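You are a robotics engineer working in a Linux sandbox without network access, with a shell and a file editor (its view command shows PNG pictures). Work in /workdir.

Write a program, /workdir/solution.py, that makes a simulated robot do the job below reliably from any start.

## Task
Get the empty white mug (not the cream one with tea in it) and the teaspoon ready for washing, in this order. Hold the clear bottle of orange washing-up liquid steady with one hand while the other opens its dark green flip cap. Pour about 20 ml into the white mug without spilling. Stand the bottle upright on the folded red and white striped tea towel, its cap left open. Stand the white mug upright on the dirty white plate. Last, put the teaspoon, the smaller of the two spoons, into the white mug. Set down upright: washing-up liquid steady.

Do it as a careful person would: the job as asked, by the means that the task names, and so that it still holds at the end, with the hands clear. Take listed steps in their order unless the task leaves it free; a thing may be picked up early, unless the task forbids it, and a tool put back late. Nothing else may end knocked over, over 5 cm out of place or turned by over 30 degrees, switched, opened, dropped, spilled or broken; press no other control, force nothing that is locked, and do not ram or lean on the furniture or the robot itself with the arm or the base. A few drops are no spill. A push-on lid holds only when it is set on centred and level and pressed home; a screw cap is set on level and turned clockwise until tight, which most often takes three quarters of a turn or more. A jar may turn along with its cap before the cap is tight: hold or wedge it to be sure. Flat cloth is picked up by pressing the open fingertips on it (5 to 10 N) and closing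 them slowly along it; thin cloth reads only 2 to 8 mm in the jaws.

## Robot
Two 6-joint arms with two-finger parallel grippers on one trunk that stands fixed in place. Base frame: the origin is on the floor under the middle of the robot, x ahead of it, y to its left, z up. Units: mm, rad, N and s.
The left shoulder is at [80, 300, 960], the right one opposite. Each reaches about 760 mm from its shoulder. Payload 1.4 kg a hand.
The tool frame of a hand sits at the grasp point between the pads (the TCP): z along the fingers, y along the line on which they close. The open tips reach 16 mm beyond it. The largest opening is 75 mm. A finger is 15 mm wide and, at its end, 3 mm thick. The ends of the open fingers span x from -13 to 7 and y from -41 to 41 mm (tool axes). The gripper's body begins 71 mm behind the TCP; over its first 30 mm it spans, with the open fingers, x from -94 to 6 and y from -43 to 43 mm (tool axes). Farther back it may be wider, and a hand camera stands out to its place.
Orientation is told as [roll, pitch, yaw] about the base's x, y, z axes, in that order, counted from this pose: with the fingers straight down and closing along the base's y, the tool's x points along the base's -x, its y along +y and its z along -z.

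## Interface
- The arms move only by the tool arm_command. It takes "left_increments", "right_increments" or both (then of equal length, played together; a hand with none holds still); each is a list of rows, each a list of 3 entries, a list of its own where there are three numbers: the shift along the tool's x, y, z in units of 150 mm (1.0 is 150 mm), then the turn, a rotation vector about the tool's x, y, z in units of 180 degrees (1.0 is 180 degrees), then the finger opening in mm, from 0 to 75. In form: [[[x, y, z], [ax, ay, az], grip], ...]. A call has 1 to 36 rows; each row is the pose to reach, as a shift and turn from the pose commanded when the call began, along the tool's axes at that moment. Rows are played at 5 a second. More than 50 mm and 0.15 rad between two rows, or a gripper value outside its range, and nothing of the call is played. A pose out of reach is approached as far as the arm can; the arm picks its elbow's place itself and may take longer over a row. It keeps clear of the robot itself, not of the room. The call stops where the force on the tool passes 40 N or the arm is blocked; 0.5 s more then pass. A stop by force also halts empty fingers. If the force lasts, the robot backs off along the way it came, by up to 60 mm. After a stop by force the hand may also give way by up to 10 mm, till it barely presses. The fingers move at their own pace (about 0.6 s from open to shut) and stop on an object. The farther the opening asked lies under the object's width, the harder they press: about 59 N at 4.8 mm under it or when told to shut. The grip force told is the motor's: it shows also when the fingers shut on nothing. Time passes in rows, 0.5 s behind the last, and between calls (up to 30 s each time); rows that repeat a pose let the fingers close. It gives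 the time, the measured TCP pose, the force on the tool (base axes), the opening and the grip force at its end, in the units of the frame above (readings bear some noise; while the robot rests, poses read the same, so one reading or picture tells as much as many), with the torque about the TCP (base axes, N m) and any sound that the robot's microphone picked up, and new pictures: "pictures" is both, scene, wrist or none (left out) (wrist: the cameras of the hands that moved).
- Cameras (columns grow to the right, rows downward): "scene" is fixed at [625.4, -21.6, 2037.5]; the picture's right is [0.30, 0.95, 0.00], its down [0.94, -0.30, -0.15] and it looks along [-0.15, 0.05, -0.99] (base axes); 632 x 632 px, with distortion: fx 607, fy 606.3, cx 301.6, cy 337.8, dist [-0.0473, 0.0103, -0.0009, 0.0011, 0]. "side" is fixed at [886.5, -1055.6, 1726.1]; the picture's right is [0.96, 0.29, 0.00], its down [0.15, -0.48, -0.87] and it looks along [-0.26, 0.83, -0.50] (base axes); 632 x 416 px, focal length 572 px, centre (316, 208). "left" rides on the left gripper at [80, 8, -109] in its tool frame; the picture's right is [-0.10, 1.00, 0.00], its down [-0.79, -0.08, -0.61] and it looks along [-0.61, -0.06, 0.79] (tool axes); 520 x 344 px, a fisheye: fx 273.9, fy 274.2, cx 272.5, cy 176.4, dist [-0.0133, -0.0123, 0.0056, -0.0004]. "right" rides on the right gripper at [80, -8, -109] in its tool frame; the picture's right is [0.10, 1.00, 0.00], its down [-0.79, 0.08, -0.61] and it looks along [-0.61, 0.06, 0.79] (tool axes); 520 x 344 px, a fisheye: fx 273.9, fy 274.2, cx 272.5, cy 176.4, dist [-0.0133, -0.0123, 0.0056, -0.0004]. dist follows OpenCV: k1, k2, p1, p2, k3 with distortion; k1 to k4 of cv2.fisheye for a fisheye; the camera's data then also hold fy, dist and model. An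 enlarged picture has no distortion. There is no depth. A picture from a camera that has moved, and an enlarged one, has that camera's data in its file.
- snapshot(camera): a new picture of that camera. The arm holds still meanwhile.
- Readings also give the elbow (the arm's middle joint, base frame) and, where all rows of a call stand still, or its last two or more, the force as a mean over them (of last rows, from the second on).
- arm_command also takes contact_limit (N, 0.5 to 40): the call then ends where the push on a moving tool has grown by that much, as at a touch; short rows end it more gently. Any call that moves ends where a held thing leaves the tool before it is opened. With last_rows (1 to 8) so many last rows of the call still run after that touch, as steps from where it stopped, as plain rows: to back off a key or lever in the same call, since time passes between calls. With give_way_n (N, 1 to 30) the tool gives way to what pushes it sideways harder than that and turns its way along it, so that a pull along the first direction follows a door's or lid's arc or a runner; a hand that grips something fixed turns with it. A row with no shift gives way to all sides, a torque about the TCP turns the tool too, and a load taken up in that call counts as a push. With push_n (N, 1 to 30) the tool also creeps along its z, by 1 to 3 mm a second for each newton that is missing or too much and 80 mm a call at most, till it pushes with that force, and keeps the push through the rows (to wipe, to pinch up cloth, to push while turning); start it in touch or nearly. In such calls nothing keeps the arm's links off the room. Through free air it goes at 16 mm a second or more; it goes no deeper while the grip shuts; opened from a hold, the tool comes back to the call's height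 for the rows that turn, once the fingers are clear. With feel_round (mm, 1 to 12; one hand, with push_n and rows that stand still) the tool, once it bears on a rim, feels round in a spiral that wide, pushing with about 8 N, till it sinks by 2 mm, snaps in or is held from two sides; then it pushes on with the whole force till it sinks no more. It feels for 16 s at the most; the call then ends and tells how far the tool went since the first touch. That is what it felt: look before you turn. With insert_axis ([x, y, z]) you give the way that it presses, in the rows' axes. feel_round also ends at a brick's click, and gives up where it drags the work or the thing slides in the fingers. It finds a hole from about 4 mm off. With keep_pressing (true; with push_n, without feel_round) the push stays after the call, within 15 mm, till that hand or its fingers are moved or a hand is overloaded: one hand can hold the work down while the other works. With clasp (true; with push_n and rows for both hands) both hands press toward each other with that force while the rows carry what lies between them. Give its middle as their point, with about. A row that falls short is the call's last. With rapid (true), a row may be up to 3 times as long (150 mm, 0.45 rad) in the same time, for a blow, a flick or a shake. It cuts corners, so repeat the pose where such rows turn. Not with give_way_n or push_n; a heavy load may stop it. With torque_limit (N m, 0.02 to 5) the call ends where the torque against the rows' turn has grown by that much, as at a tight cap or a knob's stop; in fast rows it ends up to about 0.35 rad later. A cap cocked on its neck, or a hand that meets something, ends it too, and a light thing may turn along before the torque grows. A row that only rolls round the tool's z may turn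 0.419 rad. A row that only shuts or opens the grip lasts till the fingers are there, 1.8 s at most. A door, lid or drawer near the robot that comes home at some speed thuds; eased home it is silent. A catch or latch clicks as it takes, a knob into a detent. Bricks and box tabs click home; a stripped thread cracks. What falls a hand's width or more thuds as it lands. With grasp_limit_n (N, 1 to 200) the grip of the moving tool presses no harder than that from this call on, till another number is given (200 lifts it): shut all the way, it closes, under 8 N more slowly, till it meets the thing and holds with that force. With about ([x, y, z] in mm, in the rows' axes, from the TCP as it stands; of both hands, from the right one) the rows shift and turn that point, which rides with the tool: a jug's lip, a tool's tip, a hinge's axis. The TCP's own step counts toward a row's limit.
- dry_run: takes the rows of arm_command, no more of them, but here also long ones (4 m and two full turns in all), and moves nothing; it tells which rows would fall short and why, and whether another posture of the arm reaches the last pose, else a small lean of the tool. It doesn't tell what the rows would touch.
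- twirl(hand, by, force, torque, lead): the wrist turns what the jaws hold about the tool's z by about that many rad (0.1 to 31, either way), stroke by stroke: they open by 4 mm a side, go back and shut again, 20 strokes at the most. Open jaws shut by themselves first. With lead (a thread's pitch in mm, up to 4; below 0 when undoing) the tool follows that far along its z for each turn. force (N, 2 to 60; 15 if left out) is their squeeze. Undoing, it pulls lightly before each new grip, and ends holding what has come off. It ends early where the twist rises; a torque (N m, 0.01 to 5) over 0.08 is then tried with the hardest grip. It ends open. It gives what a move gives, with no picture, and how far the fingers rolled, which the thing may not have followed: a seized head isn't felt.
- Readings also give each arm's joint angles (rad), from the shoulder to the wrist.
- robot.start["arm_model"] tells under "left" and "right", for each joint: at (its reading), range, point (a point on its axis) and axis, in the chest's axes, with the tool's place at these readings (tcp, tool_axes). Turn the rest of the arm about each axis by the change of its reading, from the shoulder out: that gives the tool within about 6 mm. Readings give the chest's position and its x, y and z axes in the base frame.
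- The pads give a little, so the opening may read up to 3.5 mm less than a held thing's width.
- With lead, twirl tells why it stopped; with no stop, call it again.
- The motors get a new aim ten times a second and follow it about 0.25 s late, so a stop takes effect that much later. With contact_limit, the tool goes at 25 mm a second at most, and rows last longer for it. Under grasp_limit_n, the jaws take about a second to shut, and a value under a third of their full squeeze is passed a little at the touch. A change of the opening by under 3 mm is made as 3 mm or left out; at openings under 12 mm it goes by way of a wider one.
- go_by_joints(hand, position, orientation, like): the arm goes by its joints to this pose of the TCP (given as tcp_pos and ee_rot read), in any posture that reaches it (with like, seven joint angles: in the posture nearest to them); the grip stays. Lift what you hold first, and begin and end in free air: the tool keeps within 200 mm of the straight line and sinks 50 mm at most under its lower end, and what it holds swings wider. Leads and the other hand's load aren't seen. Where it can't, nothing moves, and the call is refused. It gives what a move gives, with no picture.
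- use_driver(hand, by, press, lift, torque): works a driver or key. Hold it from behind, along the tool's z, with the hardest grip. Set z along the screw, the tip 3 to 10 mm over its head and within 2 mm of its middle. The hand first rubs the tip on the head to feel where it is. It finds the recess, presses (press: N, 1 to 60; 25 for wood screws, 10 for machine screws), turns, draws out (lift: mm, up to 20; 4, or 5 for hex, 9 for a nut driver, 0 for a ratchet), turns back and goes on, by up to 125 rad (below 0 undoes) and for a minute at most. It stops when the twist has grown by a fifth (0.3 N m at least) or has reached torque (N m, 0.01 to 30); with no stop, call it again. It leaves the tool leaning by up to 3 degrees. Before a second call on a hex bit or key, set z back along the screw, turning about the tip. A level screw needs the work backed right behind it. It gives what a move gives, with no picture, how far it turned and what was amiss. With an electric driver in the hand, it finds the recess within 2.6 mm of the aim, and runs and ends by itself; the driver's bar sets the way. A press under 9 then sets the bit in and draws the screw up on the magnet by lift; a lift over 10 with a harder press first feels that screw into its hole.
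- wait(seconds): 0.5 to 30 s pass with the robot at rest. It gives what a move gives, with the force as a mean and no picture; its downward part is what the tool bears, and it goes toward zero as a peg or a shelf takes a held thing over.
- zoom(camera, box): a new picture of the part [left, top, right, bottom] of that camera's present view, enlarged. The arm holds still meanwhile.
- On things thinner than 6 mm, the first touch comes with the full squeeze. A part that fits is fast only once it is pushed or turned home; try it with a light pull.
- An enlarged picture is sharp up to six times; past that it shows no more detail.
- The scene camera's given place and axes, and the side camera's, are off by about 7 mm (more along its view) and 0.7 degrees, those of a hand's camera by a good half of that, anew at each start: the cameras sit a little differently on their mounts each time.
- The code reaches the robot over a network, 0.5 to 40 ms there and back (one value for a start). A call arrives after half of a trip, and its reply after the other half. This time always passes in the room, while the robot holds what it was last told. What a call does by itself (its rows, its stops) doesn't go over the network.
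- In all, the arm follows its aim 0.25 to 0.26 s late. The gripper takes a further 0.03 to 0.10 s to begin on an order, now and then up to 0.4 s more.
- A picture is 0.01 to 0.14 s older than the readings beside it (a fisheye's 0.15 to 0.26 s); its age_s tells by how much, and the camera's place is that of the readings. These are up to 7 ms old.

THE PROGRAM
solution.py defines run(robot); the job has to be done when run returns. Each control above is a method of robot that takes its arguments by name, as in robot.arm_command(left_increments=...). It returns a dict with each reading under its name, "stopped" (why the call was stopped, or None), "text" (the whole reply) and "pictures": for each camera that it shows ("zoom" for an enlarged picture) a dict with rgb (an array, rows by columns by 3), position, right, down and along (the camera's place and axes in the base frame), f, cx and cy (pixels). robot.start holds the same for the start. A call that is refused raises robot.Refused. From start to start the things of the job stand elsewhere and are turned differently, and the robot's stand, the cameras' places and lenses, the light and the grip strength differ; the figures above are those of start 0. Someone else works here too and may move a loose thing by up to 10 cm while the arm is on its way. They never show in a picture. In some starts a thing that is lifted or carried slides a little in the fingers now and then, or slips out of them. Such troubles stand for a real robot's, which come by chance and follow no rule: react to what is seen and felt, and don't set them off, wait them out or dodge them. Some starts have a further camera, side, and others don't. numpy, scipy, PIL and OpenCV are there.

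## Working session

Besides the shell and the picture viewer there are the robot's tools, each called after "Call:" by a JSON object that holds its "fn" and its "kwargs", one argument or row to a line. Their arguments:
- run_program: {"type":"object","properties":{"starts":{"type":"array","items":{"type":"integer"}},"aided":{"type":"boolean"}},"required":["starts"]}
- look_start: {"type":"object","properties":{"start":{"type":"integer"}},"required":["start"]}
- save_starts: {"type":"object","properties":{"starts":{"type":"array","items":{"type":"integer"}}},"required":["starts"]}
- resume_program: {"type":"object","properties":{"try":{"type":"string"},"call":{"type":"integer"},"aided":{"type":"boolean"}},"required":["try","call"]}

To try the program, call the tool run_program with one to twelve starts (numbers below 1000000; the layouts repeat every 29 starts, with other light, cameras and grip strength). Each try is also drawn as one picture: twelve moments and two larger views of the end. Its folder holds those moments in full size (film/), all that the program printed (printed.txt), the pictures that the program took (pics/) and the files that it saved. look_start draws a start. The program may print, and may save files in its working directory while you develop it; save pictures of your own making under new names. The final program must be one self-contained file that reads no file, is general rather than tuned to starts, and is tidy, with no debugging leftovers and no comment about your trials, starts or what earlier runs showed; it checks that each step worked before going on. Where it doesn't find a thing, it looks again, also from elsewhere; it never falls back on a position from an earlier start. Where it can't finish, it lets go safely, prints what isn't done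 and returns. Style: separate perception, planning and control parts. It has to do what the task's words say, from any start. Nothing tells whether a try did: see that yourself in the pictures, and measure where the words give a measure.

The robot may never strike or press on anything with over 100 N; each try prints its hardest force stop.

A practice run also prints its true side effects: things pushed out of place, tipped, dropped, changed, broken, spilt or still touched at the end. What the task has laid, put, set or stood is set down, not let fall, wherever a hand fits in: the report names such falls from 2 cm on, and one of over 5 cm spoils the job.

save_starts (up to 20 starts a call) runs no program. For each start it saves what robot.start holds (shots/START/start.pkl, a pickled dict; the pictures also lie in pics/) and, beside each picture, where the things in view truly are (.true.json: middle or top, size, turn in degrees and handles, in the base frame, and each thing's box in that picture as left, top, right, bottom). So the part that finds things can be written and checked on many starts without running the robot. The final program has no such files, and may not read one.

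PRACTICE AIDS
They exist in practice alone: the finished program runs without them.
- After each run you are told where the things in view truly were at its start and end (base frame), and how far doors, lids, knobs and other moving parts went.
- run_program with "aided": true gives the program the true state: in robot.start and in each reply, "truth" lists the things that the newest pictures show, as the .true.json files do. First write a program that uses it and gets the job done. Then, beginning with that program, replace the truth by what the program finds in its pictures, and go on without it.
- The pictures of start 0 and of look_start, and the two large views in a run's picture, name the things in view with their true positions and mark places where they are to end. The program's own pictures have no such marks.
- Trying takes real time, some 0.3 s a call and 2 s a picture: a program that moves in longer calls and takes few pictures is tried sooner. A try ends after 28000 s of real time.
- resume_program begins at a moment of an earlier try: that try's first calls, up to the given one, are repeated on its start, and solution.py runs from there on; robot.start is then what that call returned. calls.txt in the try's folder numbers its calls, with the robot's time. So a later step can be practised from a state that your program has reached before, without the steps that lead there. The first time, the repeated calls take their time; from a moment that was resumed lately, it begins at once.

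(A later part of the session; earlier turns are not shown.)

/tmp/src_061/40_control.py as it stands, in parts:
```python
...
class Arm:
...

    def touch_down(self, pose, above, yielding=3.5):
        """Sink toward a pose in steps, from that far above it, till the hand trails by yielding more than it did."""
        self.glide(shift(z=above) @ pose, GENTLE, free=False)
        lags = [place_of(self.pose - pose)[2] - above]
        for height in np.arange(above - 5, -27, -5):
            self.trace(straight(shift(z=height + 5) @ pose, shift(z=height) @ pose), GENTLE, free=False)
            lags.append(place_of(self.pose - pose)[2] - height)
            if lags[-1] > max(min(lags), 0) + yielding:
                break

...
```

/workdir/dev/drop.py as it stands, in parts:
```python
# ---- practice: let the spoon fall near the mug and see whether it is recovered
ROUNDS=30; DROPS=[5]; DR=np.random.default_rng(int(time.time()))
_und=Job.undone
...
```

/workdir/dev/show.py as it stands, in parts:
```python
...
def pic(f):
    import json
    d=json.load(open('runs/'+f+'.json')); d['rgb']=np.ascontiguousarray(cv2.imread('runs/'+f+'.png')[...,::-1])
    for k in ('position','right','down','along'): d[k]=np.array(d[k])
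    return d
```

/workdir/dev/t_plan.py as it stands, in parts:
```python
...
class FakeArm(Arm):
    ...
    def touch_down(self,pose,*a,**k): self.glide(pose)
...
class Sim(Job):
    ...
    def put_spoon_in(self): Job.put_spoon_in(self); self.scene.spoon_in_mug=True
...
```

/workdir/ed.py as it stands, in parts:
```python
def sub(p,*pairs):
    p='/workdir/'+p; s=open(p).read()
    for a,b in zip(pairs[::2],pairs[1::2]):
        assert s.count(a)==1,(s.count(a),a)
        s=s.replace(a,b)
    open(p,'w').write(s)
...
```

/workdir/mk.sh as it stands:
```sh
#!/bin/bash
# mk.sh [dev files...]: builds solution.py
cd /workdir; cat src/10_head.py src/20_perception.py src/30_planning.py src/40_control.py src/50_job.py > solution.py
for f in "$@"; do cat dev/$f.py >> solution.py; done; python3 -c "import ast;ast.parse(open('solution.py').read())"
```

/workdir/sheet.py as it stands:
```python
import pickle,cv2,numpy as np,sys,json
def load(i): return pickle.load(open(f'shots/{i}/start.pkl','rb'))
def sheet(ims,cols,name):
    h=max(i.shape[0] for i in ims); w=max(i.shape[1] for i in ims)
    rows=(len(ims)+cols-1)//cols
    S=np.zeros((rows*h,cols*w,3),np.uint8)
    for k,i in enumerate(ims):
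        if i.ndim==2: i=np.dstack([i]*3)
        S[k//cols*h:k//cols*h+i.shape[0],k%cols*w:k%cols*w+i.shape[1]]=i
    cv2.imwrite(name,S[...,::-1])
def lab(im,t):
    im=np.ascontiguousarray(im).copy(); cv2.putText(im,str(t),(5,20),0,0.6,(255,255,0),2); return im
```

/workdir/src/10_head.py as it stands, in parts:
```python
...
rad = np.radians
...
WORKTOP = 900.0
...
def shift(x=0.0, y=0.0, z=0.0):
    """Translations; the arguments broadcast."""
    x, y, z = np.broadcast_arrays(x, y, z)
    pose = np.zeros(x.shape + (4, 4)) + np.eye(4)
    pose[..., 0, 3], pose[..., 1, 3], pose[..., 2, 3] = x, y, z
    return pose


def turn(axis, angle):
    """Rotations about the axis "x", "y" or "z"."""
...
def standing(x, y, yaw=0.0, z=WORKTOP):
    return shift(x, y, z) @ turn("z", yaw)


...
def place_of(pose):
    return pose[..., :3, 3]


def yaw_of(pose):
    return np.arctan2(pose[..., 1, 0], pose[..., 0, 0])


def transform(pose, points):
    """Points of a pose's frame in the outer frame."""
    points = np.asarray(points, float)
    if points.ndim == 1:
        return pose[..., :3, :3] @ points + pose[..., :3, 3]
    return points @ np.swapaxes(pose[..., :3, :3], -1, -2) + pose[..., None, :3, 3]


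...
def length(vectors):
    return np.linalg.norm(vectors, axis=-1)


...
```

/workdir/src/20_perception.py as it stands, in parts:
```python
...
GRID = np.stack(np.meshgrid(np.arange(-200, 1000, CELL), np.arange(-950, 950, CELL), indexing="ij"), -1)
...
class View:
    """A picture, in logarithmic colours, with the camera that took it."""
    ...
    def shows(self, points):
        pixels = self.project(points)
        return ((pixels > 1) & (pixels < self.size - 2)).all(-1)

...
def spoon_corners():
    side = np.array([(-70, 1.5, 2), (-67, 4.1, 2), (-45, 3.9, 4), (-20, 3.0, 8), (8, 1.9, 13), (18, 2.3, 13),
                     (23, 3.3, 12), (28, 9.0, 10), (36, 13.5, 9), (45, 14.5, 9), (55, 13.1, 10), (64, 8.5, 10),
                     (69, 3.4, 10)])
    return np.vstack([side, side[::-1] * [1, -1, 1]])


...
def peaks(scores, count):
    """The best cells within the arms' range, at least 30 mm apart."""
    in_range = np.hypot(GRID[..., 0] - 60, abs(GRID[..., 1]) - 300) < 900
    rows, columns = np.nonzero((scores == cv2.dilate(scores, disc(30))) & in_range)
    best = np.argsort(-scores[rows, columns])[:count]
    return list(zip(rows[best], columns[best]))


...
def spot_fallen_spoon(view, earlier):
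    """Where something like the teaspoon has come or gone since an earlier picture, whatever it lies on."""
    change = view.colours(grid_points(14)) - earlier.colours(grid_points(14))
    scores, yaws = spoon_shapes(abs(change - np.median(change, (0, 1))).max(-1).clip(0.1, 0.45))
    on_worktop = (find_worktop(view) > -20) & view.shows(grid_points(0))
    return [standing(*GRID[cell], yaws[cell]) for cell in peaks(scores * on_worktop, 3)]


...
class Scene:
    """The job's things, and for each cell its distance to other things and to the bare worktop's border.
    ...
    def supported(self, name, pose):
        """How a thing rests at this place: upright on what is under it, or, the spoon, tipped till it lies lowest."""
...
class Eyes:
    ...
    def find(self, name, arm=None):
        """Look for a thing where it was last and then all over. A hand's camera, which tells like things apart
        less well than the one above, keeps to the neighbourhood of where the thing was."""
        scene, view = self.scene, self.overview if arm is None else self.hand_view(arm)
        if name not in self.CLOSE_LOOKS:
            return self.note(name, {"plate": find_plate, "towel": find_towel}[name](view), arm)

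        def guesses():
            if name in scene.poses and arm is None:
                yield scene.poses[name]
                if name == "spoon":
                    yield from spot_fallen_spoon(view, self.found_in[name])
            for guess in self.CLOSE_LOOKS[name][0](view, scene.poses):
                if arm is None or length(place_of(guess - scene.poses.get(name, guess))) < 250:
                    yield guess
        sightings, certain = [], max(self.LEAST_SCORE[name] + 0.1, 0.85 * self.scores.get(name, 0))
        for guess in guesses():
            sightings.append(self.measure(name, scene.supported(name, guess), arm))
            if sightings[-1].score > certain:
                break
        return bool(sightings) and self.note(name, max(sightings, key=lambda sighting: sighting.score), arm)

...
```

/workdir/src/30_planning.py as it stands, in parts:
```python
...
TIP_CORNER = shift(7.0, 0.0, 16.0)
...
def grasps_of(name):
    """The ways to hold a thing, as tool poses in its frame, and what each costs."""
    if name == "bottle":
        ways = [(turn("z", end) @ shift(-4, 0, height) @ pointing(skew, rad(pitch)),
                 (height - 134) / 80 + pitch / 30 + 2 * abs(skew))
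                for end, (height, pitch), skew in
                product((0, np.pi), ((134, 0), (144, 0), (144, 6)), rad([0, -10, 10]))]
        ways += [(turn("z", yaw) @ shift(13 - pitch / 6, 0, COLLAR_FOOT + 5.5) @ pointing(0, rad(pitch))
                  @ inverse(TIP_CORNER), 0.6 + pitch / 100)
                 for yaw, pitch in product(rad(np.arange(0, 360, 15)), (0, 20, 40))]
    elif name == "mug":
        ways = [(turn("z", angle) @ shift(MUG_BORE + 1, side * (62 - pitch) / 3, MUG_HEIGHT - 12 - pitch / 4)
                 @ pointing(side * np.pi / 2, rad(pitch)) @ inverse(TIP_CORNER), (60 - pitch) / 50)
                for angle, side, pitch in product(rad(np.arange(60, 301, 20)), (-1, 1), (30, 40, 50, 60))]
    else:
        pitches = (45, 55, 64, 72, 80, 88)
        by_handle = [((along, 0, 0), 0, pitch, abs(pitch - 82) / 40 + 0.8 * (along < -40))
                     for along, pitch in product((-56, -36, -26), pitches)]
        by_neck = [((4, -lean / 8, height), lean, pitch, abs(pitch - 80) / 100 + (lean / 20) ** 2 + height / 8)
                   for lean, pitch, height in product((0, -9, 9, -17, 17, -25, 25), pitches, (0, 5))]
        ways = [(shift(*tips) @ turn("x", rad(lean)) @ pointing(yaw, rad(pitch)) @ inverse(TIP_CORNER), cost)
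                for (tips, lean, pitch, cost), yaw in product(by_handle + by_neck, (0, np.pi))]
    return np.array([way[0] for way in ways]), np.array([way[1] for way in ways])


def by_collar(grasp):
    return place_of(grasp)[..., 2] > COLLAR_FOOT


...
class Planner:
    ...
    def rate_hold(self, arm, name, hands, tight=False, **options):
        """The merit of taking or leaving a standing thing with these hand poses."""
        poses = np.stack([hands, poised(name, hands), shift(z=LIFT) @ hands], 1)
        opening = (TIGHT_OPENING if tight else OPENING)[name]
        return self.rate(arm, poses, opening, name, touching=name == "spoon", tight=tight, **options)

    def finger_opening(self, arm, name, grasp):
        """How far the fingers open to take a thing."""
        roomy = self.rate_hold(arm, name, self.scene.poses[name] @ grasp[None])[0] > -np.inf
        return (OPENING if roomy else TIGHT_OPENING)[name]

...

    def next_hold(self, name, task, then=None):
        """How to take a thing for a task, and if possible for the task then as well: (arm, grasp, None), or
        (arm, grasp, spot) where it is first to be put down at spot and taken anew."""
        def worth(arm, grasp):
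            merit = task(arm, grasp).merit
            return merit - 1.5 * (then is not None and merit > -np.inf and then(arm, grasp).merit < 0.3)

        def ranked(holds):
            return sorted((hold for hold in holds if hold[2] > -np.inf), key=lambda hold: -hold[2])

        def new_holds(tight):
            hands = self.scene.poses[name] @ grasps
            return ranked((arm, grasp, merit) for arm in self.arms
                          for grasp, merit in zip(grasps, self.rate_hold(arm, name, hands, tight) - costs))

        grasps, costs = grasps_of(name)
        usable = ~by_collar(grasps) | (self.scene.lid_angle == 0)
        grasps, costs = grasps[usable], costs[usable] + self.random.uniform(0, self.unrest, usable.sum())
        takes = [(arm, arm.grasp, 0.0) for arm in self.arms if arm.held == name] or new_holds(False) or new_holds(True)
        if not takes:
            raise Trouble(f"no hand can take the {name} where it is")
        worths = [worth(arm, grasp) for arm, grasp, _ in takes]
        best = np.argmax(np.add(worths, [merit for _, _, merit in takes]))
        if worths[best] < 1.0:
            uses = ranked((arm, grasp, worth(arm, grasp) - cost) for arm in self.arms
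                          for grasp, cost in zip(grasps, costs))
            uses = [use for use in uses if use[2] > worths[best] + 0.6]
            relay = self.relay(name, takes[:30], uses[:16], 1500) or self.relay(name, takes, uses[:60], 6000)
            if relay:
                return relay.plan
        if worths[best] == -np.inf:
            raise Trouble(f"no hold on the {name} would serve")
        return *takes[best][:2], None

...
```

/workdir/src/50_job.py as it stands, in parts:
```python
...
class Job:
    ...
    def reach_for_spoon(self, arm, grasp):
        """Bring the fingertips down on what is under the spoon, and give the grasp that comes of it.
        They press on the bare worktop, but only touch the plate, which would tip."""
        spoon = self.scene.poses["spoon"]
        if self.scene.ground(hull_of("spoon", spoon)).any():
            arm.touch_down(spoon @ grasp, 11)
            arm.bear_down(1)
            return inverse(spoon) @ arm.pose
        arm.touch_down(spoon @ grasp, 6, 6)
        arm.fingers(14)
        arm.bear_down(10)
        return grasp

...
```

View /workdir/view/a.png

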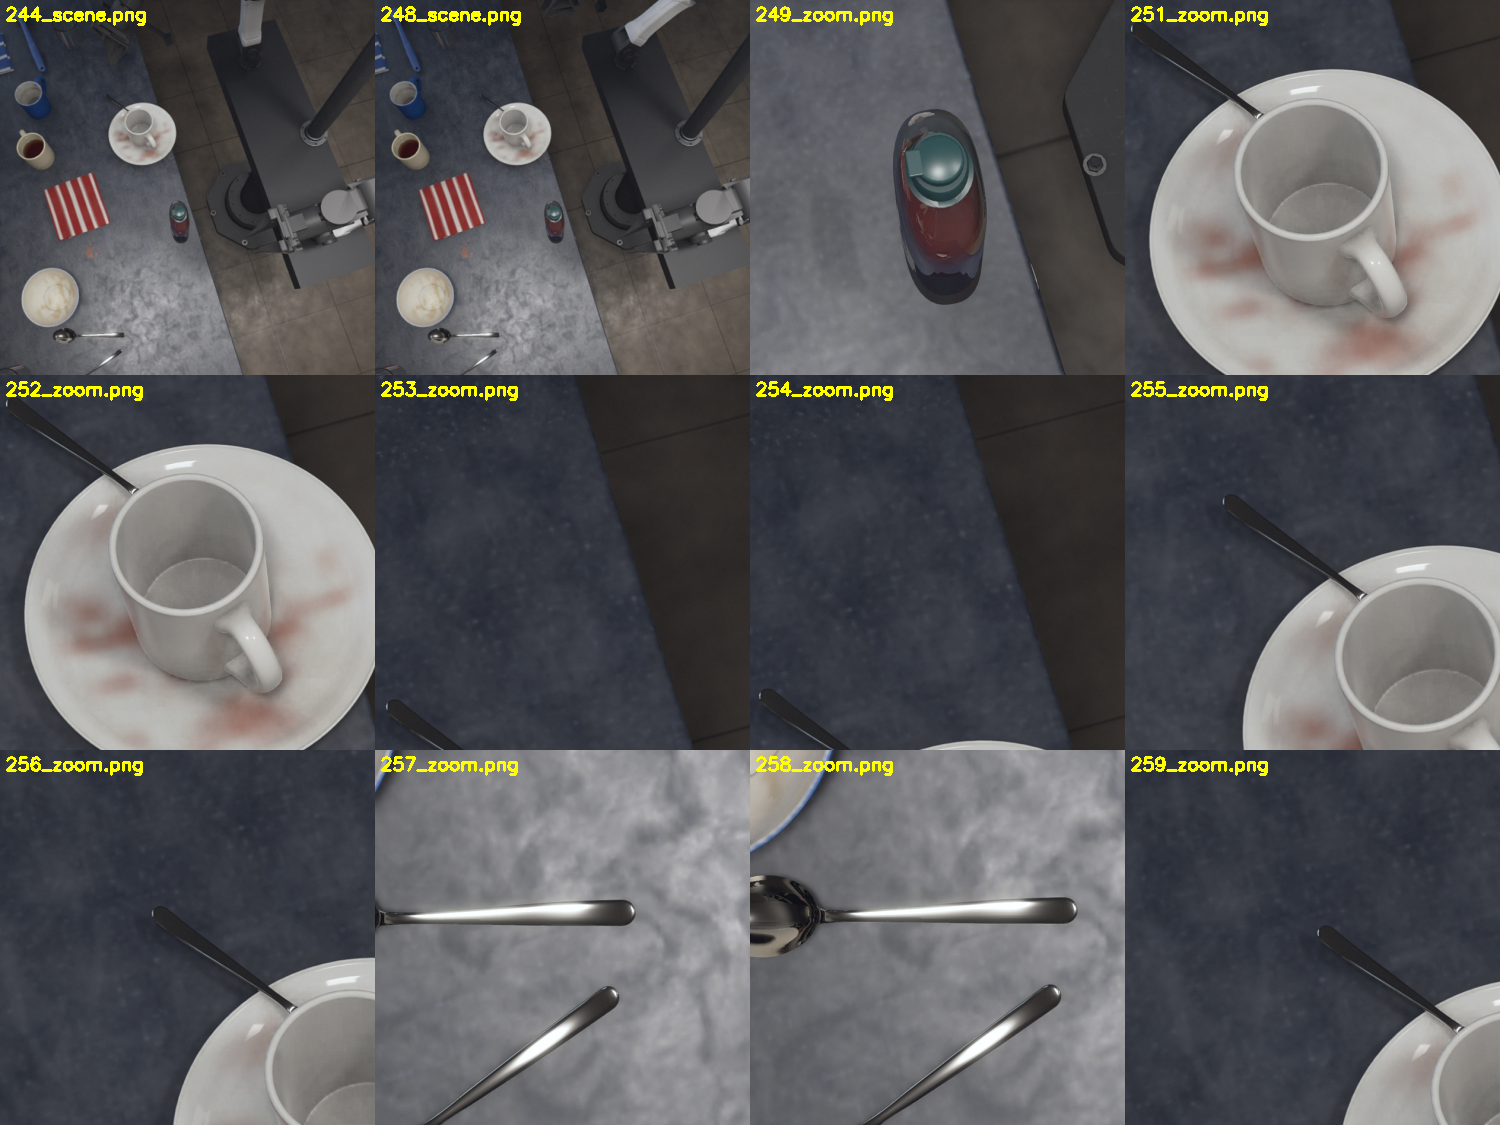

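```bash
cd /workdir; export PYTHONPATH=$PYTHONPATH:.:dev; ls dev | tr '\n' ' '; echo; awk '$1>=353 && $1<=368' runs/062_start1/trace.txt | cut -c1-260; ls runs/062_start1/pics | grep png | awk -F_ '$1>385 && $1<450' | tr '\n' ' '; echo;  ls runs/062_start26/pics | grep png | awk -F_ '$1>200 && $1<250' | tr '\n' ' '; awk '$1>=55 && $1<=66' runs/062_start26/trace.txt | cut -c1-260
```

```text
b1.py b2.py c1.py c2.py drop.py e1.py e2.py e3.py e4.py e5.py e6.py e7.py e8.py f1.py handview.py harness.py l6_0.pkl l6_1.pkl layouts.py lib0.py lidset.pkl lk.py looks.py p1.py peek.py pics.py pt.sh s1.py s2.py show.py t_bp.py t_bv.py t_bw.py t_bx.py t_by.py t_bz.py t_chi.py t_cl.py t_gap.py t_geo.py t_l5.py t_l6.py t_l7.py t_l8.py t_l9.py t_lid.py t_lid2.py t_lid3.py t_lid4.py t_liq.py t_lk2.py t_look.py t_map.py t_mouth.py t_mu.py t_mug.py t_mv.py t_plan.py t_pud.py t_q.py t_q2.py t_s6.py t_s7.py t_s8.py t_s9.py t_sa.py t_sb.py t_scene.py t_set.py t_sp.py t_sp2.py t_sp3.py t_sp4.py t_sp5.py t_wp.py t_wq.py t_wr.py tr.sh unused.py z1.py 
354 480.3 r 3 fingers<grip<hold<put_spoon_in<run<run at [ 321.7 -300.5 1176.7] y0 p21 lag [1.5 0.7 1. ] [ 0.3  0.3 -0.2 -0.3  0.3  0.1] q [  0 -40 109  42  89   0] w 0.0 b [ 0.3  0.2  0.1 -0.2  0.3  0.2] F [ 0.3 -0.9 -0.5] gap 16.8  
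355 482.7 r 9 go<look_at<grip<hold at [ 481.7 -203.9 1039.1] y8 p66 lag [ 1.1  2.5 -0.6] [ 0.3  0.9 -1.3  0.8  0.1  0.2] q [13 27 57 72 91  3] w 0.0 b [ 0.3  0.2  0.1 -0.2  0.3  0.2] F [-8.1 -2.5 -6. ] gap 16.8  
358 486.1 r 9 go<grip<hold<put_spoon_in at [ 541.1 -197.4  957.9] y42 p65 lag [ 0.2 -0.5 -6.5] [-0.2  0.5  0.7 -0.6 -0.5  0.1] q [ 3 39 59 60 75 43] w 0.0 b [ 0.2  0.3 -0.4  0.   0.   0. ] F [4.1 0.  2.5] gap 16.8  
361 490.0 r 11 settle<grip<hold<put_spoon_in<run<run at [ 542.  -198.6  960.3] y42 p65 lag [0.2 0.1 2. ] [-0.  -0.1 -0.2  0.1 -0.1 -0. ] q [ 3 39 58 61 74 43] w 0.0 b [ 0.1  0.2 -0.1 -0.  -0.1 -0.1] F [0.3 0.3 0.6] gap 16.8  
362 492.7 r 11 settle<grip<hold<put_spoon_in<run<run at [ 542.8 -199.   961.7] y42 p64 lag [-0.6  0.   2.1] [ 0.  -0.2 -0.2  0.3 -0.  -0.1] q [ 3 39 58 61 74 43] w 0.0 b [ 0.   0.  -0.1  0.  -0.1 -0.1] F [3.1 0.  1. ] gap 16.8  
363 494.3 r 5 glide<touch_down<reach_for_spoon<grip at [ 543.2 -200.8  938.9] y41 p64 lag [-0.9  0.6  3.4] [ 0.1 -0.7  0.5 -0.2  0.1 -0.2] q [ 3 39 64 55 74 43] w 0.0 b [ 0.  -0.1 -0.2  0.2 -0.1 -0.1] F [2.3 0.9 0.8] gap 16.8  
364 495.0 r 1 touch_down<reach_for_spoon<grip at [ 542.7 -198.5  937.2] y42 p64 lag [-1.3  2.1  0.9] [ 0.1 -0.7  1.1 -0.9 -0.5 -0.2] q [ 3 39 65 55 74 43] w 0.0 b [ 0.  -0.1 -0.2  0.2 -0.1 -0.1] F [ 2.6 -0.4  1.7] gap 16.8  
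365 495.7 r 1 touch_down<reach_for_spoon<grip at [ 542.8 -200.5  937. ] y41 p64 lag [-0.5  0.1 -3.9] [ 0.   0.3  0.3 -0.2 -0.1 -0. ] q [ 2 38 66 53 74 43] w 0.0 b [ 0.  -0.1 -0.2  0.2 -0.1 -0.1] F [4.9 0.6 4.3] gap 16.8  
366 496.4 r 1 glide<bear_down<reach_for_spoon<grip at [ 543.4 -201.1  937.4] y41 p63 lag [-0.1 -0.1  2.6] [-0.  -0.6  0.5 -0.5 -0.1 -0.1] q [ 2 38 66 53 73 43] w 0.0 b [ 0.  -0.1 -0.2  0.2 -0.1 -0.1] F [3.1 0.7 1.8] gap 16.8  
367 498.4 r 3 fingers<grip<hold<put_spoon_in<run<run at [ 542.9 -200.2  936.6] y41 p63 lag [ 0.3 -1.   3.5] [-0.2 -0.5  0.1 -0.1 -0.1 -0.1] q [ 2 38 67 53 73 43] w 0.0 b [ 0.  -0.1 -0.2  0.2 -0.1 -0.1] F [5.  1.3 1.3] gap 0.0  
368 499.7 r 3 fingers<clear_hands<run<run<<module><_run_code<_run_module_as_main at [ 547.2 -195.3  943.1] y42 p61 lag [-4.  -5.9 -3.1] [-0.2 -0.1  0.1  1.2  1.4 -0.5] q [ 2 37 67 51 72 43] w 0.0 b [ 0.  -0.1 -0.2  0.2 -0.1 -0.1] F [2.5 0.9 0.9] gap 39.9  
388_right.png 390_zoom.png 394_right.png 397_right.png 409_scene.png 410_zoom.png 411_zoom.png 412_zoom.png 413_zoom.png 414_zoom.png 415_zoom.png 416_zoom.png 417_zoom.png 418_zoom.png 419_zoom.png 420_zoom.png 421_zoom.png 422_zoom.png 425_left.png 430_right.png 432_zoom.png 437_right.png 440_right.png 
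212_scene.png 217_scene.png 218_zoom.png 219_zoom.png 220_zoom.png 221_zoom.png 222_zoom.png 223_zoom.png 226_left.png 231_right.png 233_zoom.png 234_scene.png 235_zoom.png 236_zoom.png 237_zoom.png 238_zoom.png 241_left.png 246_right.png 249_zoom.png 56 73.5 r 3 fingers<grip<hold<put_spoon_in<run<run at [ 323.4 -302.5 1180.7] y0 p20 lag [ 0.4  1.  -0.8] [ 0.2  0.   0.2 -0.1 -0.   0.2] q [  0 -40 108  42  90   0] w 0.0 b [ 0.2  0.2 -0.2  0.  -0.2  0. ] F [ 0.5 -0.7  1.7] gap 27.2  
57 76.1 r 10 go<look_at<grip<hold at [ 454.9 -291.7  992.6] y-45 p64 lag [ 1.4 -0.4 -0.3] [-0.   0.6 -0.7  0.4  0.2  0.3] q [  5  18  79  64 109  41] w 0.0 b [ 0.2  0.2 -0.2  0.  -0.2  0. ] F [-8.9 -1.3 -3.1] gap 27.2  
60 79.0 r 6 go<grip<hold<put_spoon_in at [ 524.7 -339.7  934.3] y-42 p82 lag [ 3.5 -0.1  2. ] [-0.1 -0.6  0.6 -1.2 -0.4 -0.3] q [-5 56 31 86 94 20] w 0.0 b [-0.   0.1 -0.2 -0.  -0.1 -0. ] F [11.  -0.9  3.1] gap 27.2  
61 79.8 r H go<grip<hold<put_spoon_in<run at [ 528.7 -340.   935.9] y-37 p81 lag [-0.5  0.2  0.4] [-0.1 -0.3  0.5 -0.2 -0.4 -0.4] q [-5 55 31 85 94 20] w 0.0 b [-0.   0.1 -0.2 -0.  -0.1 -0. ] F [ 8.  -0.5  3. ] gap 27.2  
64 82.0 r 3 fingers<clear_hands<run<run<<module><_run_code<_run_module_as_main at [ 528.2 -340.   934.1] y-39 p81 lag [0.  0.1 2.2] [-0.1 -0.6  0.6 -0.4 -0.4 -0.4] q [-5 56 31 85 94 20] w 0.0 b [ 0.1 -0.3  0.3 -0.4 -0.1 -0. ] F [ 7.4 -0.7  3. ] gap 27.2  
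65 82.8 r 1 glide<withdraw<clear_hands<run at [ 527.1 -339.5  933.1] y-39 p81 lag [ 0.6 -0.8  0.2] [-0.2  0.5 -0.9  0.4 -0.3 -0.4] q [-5 55 32 85 94 20] w 0.0 b [ 0.1 -0.3  0.3 -0.4 -0.1 -0. ] F [1.1 0.5 0.9] gap 27.2  
66 85.7 r 12 go<withdraw<clear_hands<run<run at [ 323.  -296.9 1171.9] y0 p21 lag [-0.4 -0.9  7.9] [-0.7 -0.1 -0.9 -0.2 -0.9 -0.5] q [  0 -40 110  42  90   0] w 0.0 b [ 0.1 -0.2 -0.1 -0.2 -0.  -0. ] F [-0.5  0.1 -3.7] gap 27.2  
```

```bash
cd /workdir; export PYTHONPATH=$PYTHONPATH:.:dev; cat > /tmp/v.py <<'E'
import sys,cv2,glob,numpy as np
from sheet import *
ims=[]
for f in sys.argv[2:]:
    size=int(sys.argv[1]); im=cv2.imread('runs/'+f+'.png')[...,::-1]; k=size/max(im.shape[:2]); im=cv2.resize(im,None,fx=k,fy=k,interpolation=cv2.INTER_AREA if k<1 else cv2.INTER_CUBIC)
    pad=np.zeros((size,size,3),np.uint8); pad[:im.shape[0],:im.shape[1]]=im[:size,:size]; ims.append(lab(pad,f.replace('pics/','')))
sheet(ims,1500//size,'view/a.png')
E
python3 /tmp/v.py 500 062_start1/pics/{390_zoom,394_right,397_right} 062_start26/pics/{217_scene,221_zoom,223_zoom}; cat dev/t_plan.py | head -40
```

```text
import sys,time,os,pickle,glob
for f in ('10_head','20_perception','30_planning','40_control','50_job'): exec(open(f'src/{f}.py').read())
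from types import SimpleNamespace as NS
np.set_printoptions(precision=2,suppress=True,linewidth=200)
def scene_of(i):
    P,c,b,off=pickle.load(open(f'scenes/sc{i}.pkl','rb'))
    return Scene(dict(P),clutter=c,bare=b),off
def desc(p): return '(%d,%d,%d)'%(*place_of(p)[:2],np.degrees(yaw_of(p)))
def hd(p): return 'y%d p%d r%d'%(np.degrees(np.arctan2(p[1,2],p[0,2])),np.degrees(np.arcsin(-p[2,2])),np.degrees(np.arctan2(p[2,1],-p[2,0])))
class FakeArm(Arm):
    joints=PARKED; gap=75.
    def __init__(self,side,off):
        Arm.__init__(self,NS(readings={'chest position':[0,0,960]}),side); self.model.offset=off; self.width=None
    def follow(self,path,pace=STEADY,weight=None,**k): self.joints=path[-1]
    def beat(self,poses): self.joints=self.model.solve(poses[-1])[0]
    def fingers(self,o,*a,**k): self.opening=o; self.gap=o if o>0 else self.width
    def bear_down(self,*a): pass
    def touch_down(self,pose,*a,**k): self.glide(pose)
class FakeEyes:
    def __init__(self,sc): self.scene=sc; self.calibration=NS(loosen=lambda *a:0,reset=lambda *a:0)
    def sight(self,arm,part,*a,**k): arm.width=dict(bottle=45,cap=28,mug=6,spoon=8,plate=0)[part]
    def look_at_lid(self): self.scene.lid_angle=2.5
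    def __getattr__(self,n): return lambda *a,**k:True
class Sim(Job):
    def __init__(self,sc,off):
        self.link=NS(call=lambda *a,**k:0)
        self.arms=[FakeArm(s,off) for s in ('left','right')]; self.eyes=FakeEyes(sc); self.scene=sc; self.planner=Planner(sc,self.arms); self.pours=0; self.log=[]; self.mouth_before_spoon=None
    def grip(self,arm,name,grasp):
        Job.grip(self,arm,name,grasp); self.log.append(f'{arm.side[0].upper()}:{name[0]} {hd(arm.pose)}'+(' x%d s%d'%(transform(grasp@TIP_CORNER,[0,0,0])[0],np.degrees(np.arcsin(grasp[2,1]))) if name=='spoon' else ' NECK'*bool(by_collar(grasp))))
    def put_spoon_in(self): Job.put_spoon_in(self); self.scene.spoon_in_mug=True
    def set_down(self,arm,spot,*a):
        Job.set_down(self,arm,spot,*a); n=arm.held; s={'bottle':'towel','mug':'plate'}.get(n)
        self.log.append('ON-%d|'%self.scene.distance(n,s) if s and self.scene.distance(n,s)<60 else 'at'+desc(spot))
    def hold(self,name,task,then=None):
        arm,plan=Job.hold(self,name,task,then); m=task(arm,arm.grasp).merit
        if name=='spoon': self.log.append('IN lean%d h%d %s'%(np.degrees(plan[1]),plan[3],hd(spoon_in_mug(self.scene.poses['mug'],*plan)[1]@arm.grasp)))
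        self.log.append('[%.1f]'%m); return arm,plan
def sim(sc,off,only=None):
    j=Sim(sc,off)
    try:
```

View /workdir/view/a.png

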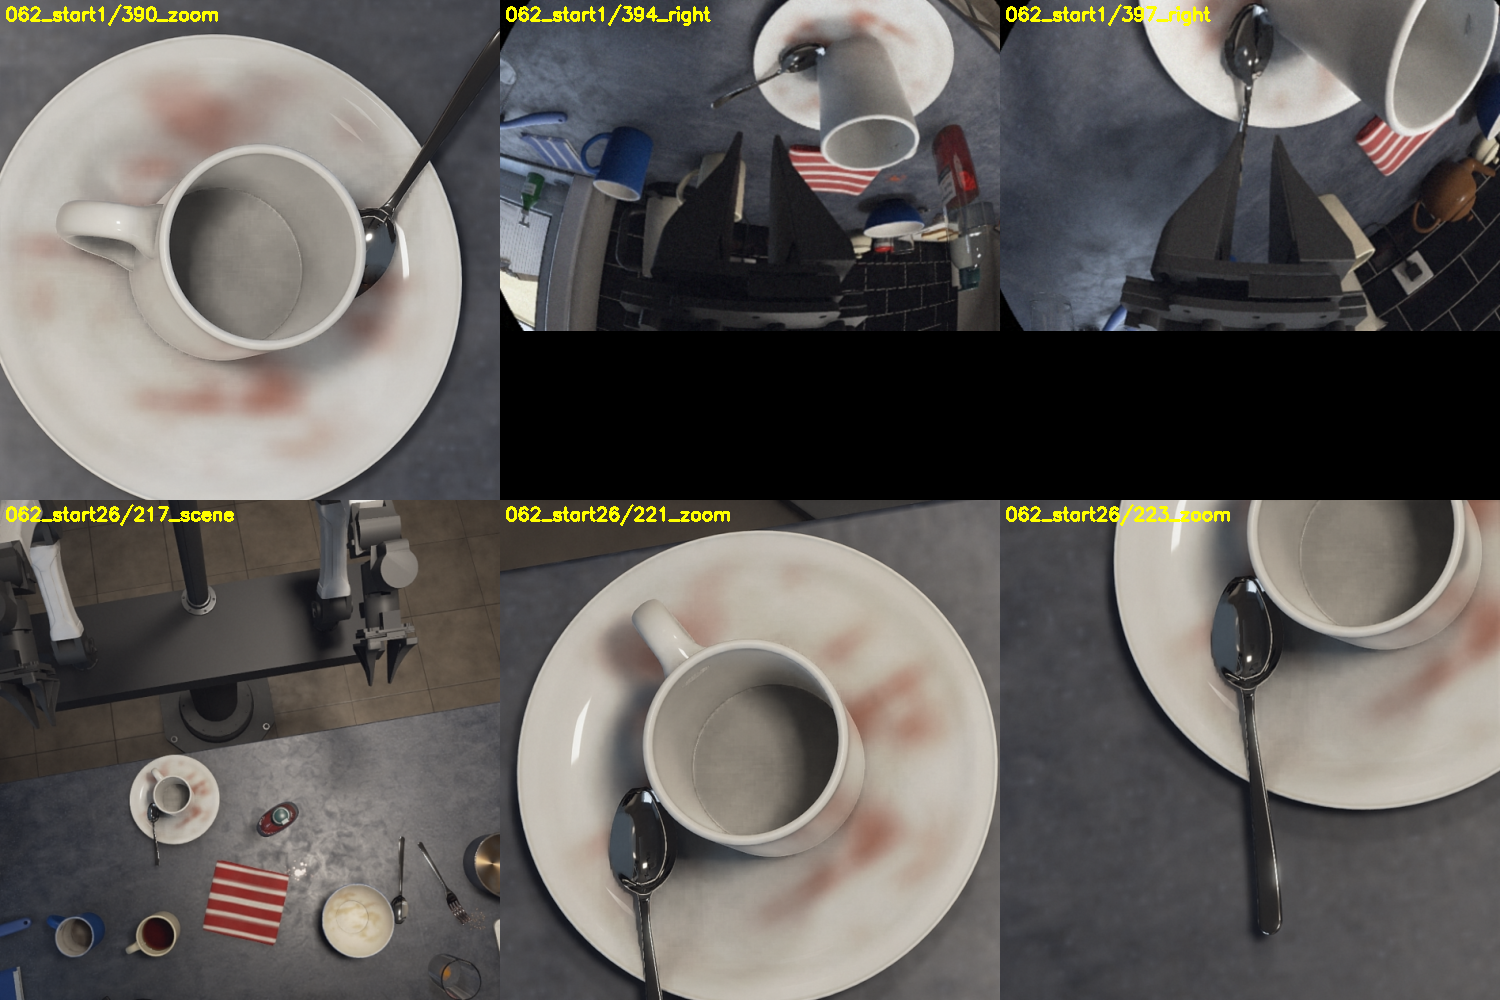

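```bash
cd /workdir; export PYTHONPATH=$PYTHONPATH:.:dev; for s in 1 26 28; do echo == $s; ls runs/062_start$s/pics | grep scene.png | head -24 | tr '\n' ' '; echo; grep -n snapshot runs/062_start$s/calls.txt | head -0; done; python3 - <<'E'
import json,glob
for s in (1,26,28):
    print(s,[ (f.split('/')[-1][:3]) for f in sorted(glob.glob(f'runs/062_start{s}/pics/*_scene.json'))][:22])
print(json.load(open('runs/062_start28/pics/248_scene.json')).keys())
E
ls runs/062_start28 runs/062_start28/pics | head -30; sed -n 40,70p dev/t_plan.py
```

```text
== 1
000_scene.png 006_scene.png 054_scene.png 067_scene.png 110_scene.png 139_scene.png 143_scene.png 188_scene.png 192_scene.png 242_scene.png 277_scene.png 281_scene.png 334_scene.png 361_scene.png 365_scene.png 409_scene.png 453_scene.png 495_scene.png 534_scene.png 573_scene.png 614_scene.png 
== 26
000_scene.png 006_scene.png 049_scene.png 060_scene.png 081_scene.png 125_scene.png 129_scene.png 183_scene.png 212_scene.png 217_scene.png 234_scene.png 250_scene.png 265_scene.png 280_scene.png 295_scene.png 310_scene.png 324_scene.png 339_scene.png 354_scene.png 368_scene.png 383_scene.png 398_scene.png 413_scene.png 427_scene.png 
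== 28
000_scene.png 006_scene.png 052_scene.png 065_scene.png 098_scene.png 103_scene.png 155_scene.png 160_scene.png 214_scene.png 244_scene.png 248_scene.png 
1 ['000', '006', '054', '067', '110', '139', '143', '188', '192', '242', '277', '281', '334', '361', '365', '409', '453', '495', '534', '573', '614']
26 ['000', '006', '049', '060', '081', '125', '129', '183', '212', '217', '234', '250', '265', '280', '295', '310', '324', '339', '354', '368', '383', '398']
28 ['000', '006', '052', '065', '098', '103', '155', '160', '214', '244', '248']
dict_keys(['position', 'right', 'down', 'along', 'f', 'cx', 'cy', 'fy', 'dist', 'model', 'age_s'])
runs/062_start28:
calls.txt
film
film.png
log.pkl
pics
printed.txt
said.txt
scene.pkl
solution.py
trace.txt

runs/062_start28/pics:
000_left.json
000_left.png
000_right.json
000_right.png
000_scene.json
000_scene.png
000_side.json
000_side.png
006_scene.json
006_scene.png
007_zoom.json
007_zoom.png
008_zoom.json
008_zoom.png
009_zoom.json
009_zoom.png
010_zoom.json
    try:
        if only in('spoon',):
            sc.poses['mug']=standing(*place_of(sc.poses['plate'])[:2],yaw_of(sc.poses['mug']),WORKTOP+6); sc.poses['bottle']=standing(*place_of(sc.poses['towel'])[:2],0,WORKTOP+16); j.put_spoon_in()
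        else:
            j.calibrate()
            for _ in range(8):
                if j.undone(): j.undone()[0][1]()
    except Trouble as t: j.log.append('FAIL '+str(t))
    return ' '.join(j.log)
def jiggle(sc,seed):
    r=np.random.default_rng(seed); P=Planner(sc,[])
    for n in ('bottle','mug','spoon','plate','towel'):
        if r.uniform()<.5: continue
        for k in range(200):
            a=r.uniform(0,7); p=standing(*(place_of(sc.poses[n])[:2]+r.uniform(50,100)*np.array([np.cos(a),np.sin(a)])),yaw_of(sc.poses[n])+r.uniform(-.4,.4))
            B=BALLS[n] if n in BALLS else np.c_[ring(80,0,12),[20]*12] if n=='plate' else np.c_[strokes(towel_corners()*.8,16)[:,0],[16]*16]; f=placed(p,B*[1,1,0,1])
            if (look_up(sc.bare,cells(f))-f[:,3]).min()>5 and P.room(f,n,floor=500)>3: sc.poses[n]=p; sc.moved=getattr(sc,'moved','')+n[0]+desc(p); break
if __name__=='__main__':
  only=os.environ.get('ONLY')
  for i in map(int,sys.argv[1:]):
    sc,off=scene_of(i%100)
    if i>=100: jiggle(sc,i)
    t0=time.time(); d=desc(sc.poses['spoon'])+desc(sc.poses['plate']) if only else getattr(sc,'moved',''); r=sim(sc,off,only); print(i,d,r,'%.0fs'%(time.time()-t0),flush=True)
```

```bash
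cd /workdir; export PYTHONPATH=$PYTHONPATH:.:dev; cat ed.py; cat > /tmp/e1.py <<'E'
from ed import *
sub(P,'''    """Where something like the teaspoon has come or gone since an earlier picture, whatever it lies on."""
''','''    """Where something like the teaspoon has come or gone since an earlier picture, whatever it lies on.
    Its bowl may be hidden, at either end of the handle."""
''','''    return [standing(*GRID[cell], yaws[cell]) for cell in peaks(scores * on_worktop, 3)]
''','''    return [standing(*GRID[cell], yaws[cell]) @ end for cell in peaks(scores * on_worktop, 3)
            for end in (np.eye(4), shift(-47) @ turn("z", np.pi))]
''','''            if name in scene.poses and arm is None:
                yield scene.poses[name]
                if name == "spoon":
                    yield from spot_fallen_spoon(view, self.found_in[name])
''','''            if name in scene.poses:
                yield scene.poses[name]
                if name == "spoon":
                    yield from spot_fallen_spoon(self.overview, self.found_in[name])
''','''        for guess in guesses():
            sightings''','''        for guess in filter(lambda guess: view.shows(place_of(guess)), guesses()):
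            sightings''')
sub(L,'''        by_neck = [((4, -lean / 8, height), lean, pitch, abs(pitch - 80) / 100 + (lean / 20) ** 2 + height / 8)
                   for lean, pitch, height in product((0, -9, 9, -17, 17, -25, 25), pitches, (0, 5))]
''','''        by_neck = [((4, -lean / 8, 0), lean, pitch, abs(pitch - 80) / 100 + (lean / 20) ** 2)
                   for lean, pitch in product((0, -9, 9, -17, 17, -25, 25), pitches)]
        by_overhang = [((along, -lean / 8, -6), lean, pitch, (lean / 30) ** 2)
                       for along, lean, pitch in product((-58, -36), (0, -16, 16, -30, 30), (30, *pitches[::2]))]
''','product(by_handle + by_neck, (0, np.pi))','product(by_handle + by_neck + by_overhang, (0, np.pi))',
'''        def new_holds(tight):
            hands = self.scene.poses[name] @ grasps
            return ranked((arm, grasp, merit) for arm in self.arms
                          for grasp, merit in zip(grasps, self.rate_hold(arm, name, hands, tight) - costs))

        grasps, costs = grasps_of(name)
        usable = ~by_collar(grasps) | (self.scene.lid_angle == 0)
        grasps, costs = grasps[usable], costs[usable] + self.random.uniform(0, self.unrest, usable.sum())
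''','''        def new_holds(tight):
            grasps, costs = self.usable_grasps(name, self.scene.poses[name])
            hands = self.scene.poses[name] @ grasps
            return ranked((arm, grasp, merit) for arm in self.arms
                          for grasp, merit in zip(grasps, self.rate_hold(arm, name, hands, tight) - costs))

''','''                          for grasp, cost in zip(grasps, costs))
''','''                          for grasp, cost in zip(*self.usable_grasps(name, standing(0, 0))))
''','''    def next_hold(self''','''    def usable_grasps(self, name, pose):
        """The grasps and their costs, but for those that an open lid or the worktop is in the way of."""
        grasps, costs = grasps_of(name)
        usable = ~by_collar(grasps) | (self.scene.lid_angle == 0)
        usable &= place_of(pose @ grasps @ TIP_CORNER)[:, 2] > WORKTOP - 3
        return grasps[usable], costs[usable] + self.random.uniform(0, self.unrest, usable.sum())

    def next_hold(self''')
sub(C,'''    def touch_down(self, pose, above, yielding=3.5):
        """Sink toward a pose in steps, from that far above it, till the hand trails by yielding more than it did."""
''','''    def touch_down(self, pose, above, below=27, yielding=3.5):
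        """Sink in steps from above a pose to below it, or till the hand trails by yielding more than it did."""
''','np.arange(above - 5, -27, -5)','np.arange(above - 5, -below, -5)')
sub(J,'arm.touch_down(spoon @ grasp, 11)','arm.touch_down(spoon @ grasp, 11, below=5)','arm.touch_down(spoon @ grasp, 6, 6)','arm.touch_down(spoon @ grasp, 6, yielding=6)')
E
cp -r src /tmp/src_062; python3 /tmp/e1.py
cat > dev/t_fa.py <<'E'
exec(open('dev/t_s6.py').read().split("ims=[]")[0])
for run,a,b,t in (('062_start28','214','248',(498,-225,126)),('062_start28','065','103',(477,-214,-31)),('062_start28','103','160',(539,-117,-121)),('062_start1','334','365',(557,-197,145)),('062_start1','242','281',(561,-207,131))):
    print(run,t,[ '(%d,%d,%d)'%(*place_of(g)[:2],np.degrees(yaw_of(g))) for g in spot_fallen_spoon(View(pic(f'{run}/pics/{b}_scene')),View(pic(f'{run}/pics/{a}_scene')))])
E
python3 dev/t_fa.py
cat > dev/t_fb.py <<'E'
exec(open('dev/t_plan.py').read().split("if __name__")[0])
cases=[(26,(513,-178,176),(443,-115,-153)),(1,(556,-197,144),(513,-116,80)),(1,(560,-206,131),(513,-116,80)),(1,(434,-161,-10),(513,-116,80)),(1,(580,-189,-77),(513,-116,80)),(28,(498,-225,126),(466,-126,109)),(28,(475,-213,-24),(466,-126,109)),(28,(538,-116,-121),(466,-126,109)),(26,(545,-168,162),(443,-115,-153))]
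if len(sys.argv)>1:
    r=np.random.default_rng(int(sys.argv[1])); cases=[]
    for k in range(14):
        s,_,m=[(26,0,(443,-115,-153)),(1,0,(513,-116,80)),(28,0,(466,-126,109))][k%3]
        while 1:
            a=r.uniform(-3.3,.3); p=(*(np.array(m[:2])+r.uniform(60,130)*np.array([np.cos(a),np.sin(a)])),r.uniform(-180,180))
            if length(transform(standing(*p[:2],rad(p[2])),spoon_corners())[:,:2]-m[:2]).min()>42: break
        cases.append((s,p,m))
for s,sp,m in cases:
    P,c,b,off=pickle.load(open(f'runs/062_start{s}/scene.pkl','rb')); sc=Scene(dict(P),clutter=c,bare=b)
    sc.poses['mug']=standing(*m[:2],rad(m[2]),906); sc.poses['bottle']=standing(*place_of(sc.poses['towel'])[:2],0,916); sc.lid_angle=2.5
    sc.poses['spoon']=sc.supported('spoon',standing(*sp[:2],rad(sp[2]))); j=Sim(sc,off); t0=time.time()
    _g=j.grip
    def g(arm,name,grasp): _g(arm,name,grasp); j.log.append('z%d'%place_of(grasp@TIP_CORNER)[2].round()+' TIGHT'*(j.planner.finger_opening(arm,name,grasp)<20))
    j.grip=g
    try: j.put_spoon_in()
    except Trouble as t: j.log.append('FAIL '+str(t))
    print(s,np.int32(sp),' '.join(j.log),'%.0fs'%(time.time()-t0),flush=True)
E
python3 dev/t_fb.py > /tmp/o1 2>&1 & python3 dev/t_fb.py 1 > /tmp/o2 2>&1; wait; cat /tmp/o1; echo; cat /tmp/o2
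```

```text
def sub(p,*pairs):
    p='/workdir/'+p; s=open(p).read()
    for a,b in zip(pairs[::2],pairs[1::2]):
        assert s.count(a)==1,(s.count(a),a)
        s=s.replace(a,b)
    open(p,'w').write(s)
def between(p,a,b,new):
    p='/workdir/'+p; s=open(p).read(); assert s.count(a)==1,(s.count(a),a); i=s.index(a); j=s.index(b,i+1) if b else len(s)
    open(p,'w').write(s[:i]+new+s[j:])
H,P,L,C,J='src/10_head.py','src/20_perception.py','src/30_planning.py','src/40_control.py','src/50_job.py'
062_start28 (498, -225, 126) ['(432,-338,96)', '(436,-384,-84)', '(504,-236,128)', '(532,-273,-52)', '(526,-264,-51)', '(497,-226,128)']
062_start28 (477, -214, -31) ['(546,-290,-8)', '(499,-283,171)', '(478,-218,-23)', '(435,-198,156)', '(634,-296,180)', '(681,-296,0)']
062_start28 (539, -117, -121) ['(542,-116,-120)', '(565,-75,59)', '(478,-218,-23)', '(435,-198,156)', '(522,-192,92)', '(523,-238,-88)']
062_start1 (557, -197, 145) ['(480,-318,128)', '(508,-355,-52)', '(558,-198,144)', '(596,-225,-36)', '(422,-246,-48)', '(390,-211,131)']
062_start1 (561, -207, 131) ['(564,-210,132)', '(595,-244,-48)', '(478,-348,-104)', '(489,-302,75)', '(448,-434,68)', '(430,-477,-112)']
26 [ 513 -178  176] R:s y22 p55 r29 x-58 s16 z-6 IN lean20 h12 y59 p-6 r5 [1.3] 1s
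1 [ 556 -197  144] R:s y29 p57 r67 x-58 s29 z-6 IN lean10 h1 y44 p0 r0 [2.6] 0s
1 [ 560 -206  131] R:s y3 p69 r53 x-58 s16 z-6 IN lean20 h1 y0 p9 r0 [2.5] 0s
1 [ 434 -161  -10] R:s y-9 p49 r0 x-57 s0 z-6 IN lean20 h1 y71 p41 r152 [2.2] 0s
1 [ 580 -189  -77] R:s y16 p74 r96 x-36 s16 z-6 TIGHT at(496,-314,-67) R:s y112 p88 r0 x-36 s0 z0 IN lean10 h12 y44 p7 r0 [2.4] 3s
28 [ 498 -225  126] R:s y-1 p69 r53 x-58 s16 z-6 IN lean20 h1 y0 p9 r0 [2.5] 0s
28 [ 475 -213  -24] R:s y-24 p45 r0 x-36 s0 z0 TIGHT IN lean0 h12 y-30 p45 r-180 [1.7] 1s
28 [ 538 -116 -121] FAIL no hand can take the spoon where it is 0s
26 [ 545 -168  162] R:s y33 p54 r59 x-36 s29 z-6 at(370,-344,96) R:s y-83 p88 r0 x-36 s0 z0 IN lean10 h12 y44 p7 r0 [2.4] 3s

26 [ 457 -240 -128] R:s y65 p52 r14 x4 s9 z0 at(370,-344,96) R:s y-83 p88 r0 x-36 s0 z0 IN lean10 h12 y44 p7 r0 [2.4] 3s
1 [ 597 -143   17] FAIL no hand can take the spoon where it is 0s
28 [ 353 -119   13] L:s y-92 p73 r76 x-36 s16 z-6 IN lean20 h12 y-89 p9 r0 [1.8] 0s
26 [ 383 -213  -70] R:s y71 p63 r-36 x-36 s-16 z-6 TIGHT IN lean20 h12 y0 p9 r0 [1.8] 1s
1 [ 506 -185  -34] R:s y-34 p40 r0 x-57 s0 z-6 TIGHT IN lean20 h1 y71 p41 r152 [2.2] 0s
28 [ 400 -168   90] R:s y-44 p67 r46 x-58 s16 z-6 IN lean20 h1 y0 p9 r0 [2.5] 1s
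26 [ 381 -185  173] R:s y-6 p45 r0 x4 s0 z0 TIGHT at(400,-356,122) R:s y-57 p88 r0 x-36 s0 z0 IN lean10 h12 y44 p7 r0 [2.4] 3s
1 [ 465 -168  169] R:s y55 p72 r68 x-36 s16 z-6 TIGHT IN lean20 h12 y0 p9 r0 [1.8] 1s
28 [ 361 -132  126] R:s y-53 p76 r0 x-36 s0 z0 TIGHT IN lean10 h12 y0 p7 r0 [2.4] 1s
26 [ 333 -157   65] R:s y41 p52 r-26 x-36 s-16 z-6 IN lean10 h12 y86 p32 r171 [1.3] 1s
1 [ 456 -149  127] R:s y-13 p75 r39 x4 s9 z0 TIGHT at(472,-332,84) R:s y-95 p88 r0 x-36 s0 z0 IN lean10 h12 y44 p7 r0 [2.4] 4s
28 [ 584 -150  -10] R:s y33 p69 r49 x-58 s16 z-6 TIGHT IN lean10 h12 y84 p32 r171 [2.0] 0s
26 [ 532 -192  -78] R:s y57 p76 r137 x4 s9 z0 at(436,-404,-84) R:s y95 p87 r0 x-36 s0 z0 IN lean10 h12 y44 p7 r0 [2.4] 3s
1 [ 427 -176  109] R:s y-70 p87 r0 x-56 s0 z0 IN lean10 h1 y15 p3 r8 [2.9] 0s
```

```bash
cd /workdir; export PYTHONPATH=$PYTHONPATH:.:dev; cat > /tmp/e2.py <<'E'
from ed import *
sub(L,'''        by_neck = [((4, -lean / 8, 0), lean, pitch, abs(pitch - 80) / 100 + (lean / 20) ** 2)
                   for lean, pitch in product((0, -9, 9, -17, 17, -25, 25), pitches)]
''','''        by_neck = [((4, -lean / 8, height), lean, pitch, abs(pitch - 80) / 100 + (lean / 20) ** 2 + height / 5)
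                   for lean, pitch, height in product((0, -9, 9, -17, 17, -25, 25), pitches, (0, 5))]
''')
sub('dev/drop.py','ROUNDS=30; DROPS=[5]','ROUNDS=8; DROPS=[4]')
E
python3 /tmp/e2.py; python3 dev/t_fb.py | cut -c1-130; ./mk.sh harness drop
```

```text
26 [ 513 -178  176] R:s y22 p55 r29 x-58 s16 z-6 IN lean20 h12 y59 p-6 r5 [1.3] 0s
1 [ 556 -197  144] R:s y29 p57 r67 x-58 s29 z-6 IN lean10 h1 y44 p0 r0 [2.6] 0s
1 [ 560 -206  131] R:s y3 p69 r53 x-58 s16 z-6 IN lean20 h1 y0 p9 r0 [2.5] 0s
1 [ 434 -161  -10] R:s y-9 p49 r0 x-57 s0 z-6 IN lean20 h1 y71 p41 r152 [2.2] 0s
1 [ 580 -189  -77] R:s y16 p74 r96 x-36 s16 z-6 TIGHT at(496,-314,-67) R:s y112 p88 r0 x-36 s0 z0 IN lean10 h12 y44 p7 r0 [2.4] 4s
28 [ 498 -225  126] R:s y-1 p69 r53 x-58 s16 z-6 IN lean20 h1 y0 p9 r0 [2.5] 0s
28 [ 475 -213  -24] R:s y-24 p45 r0 x-36 s0 z0 TIGHT IN lean0 h12 y-30 p45 r-180 [1.7] 1s
28 [ 538 -116 -121] R:s y78 p45 r24 x4 s17 z5 TIGHT at(448,-392,87) R:s y-92 p88 r0 x-36 s0 z0 IN lean10 h12 y0 p7 r0 [2.4] 4s
26 [ 545 -168  162] R:s y33 p54 r59 x-36 s29 z-6 at(370,-344,96) R:s y-83 p88 r0 x-36 s0 z0 IN lean10 h12 y44 p7 r0 [2.4] 4s
```

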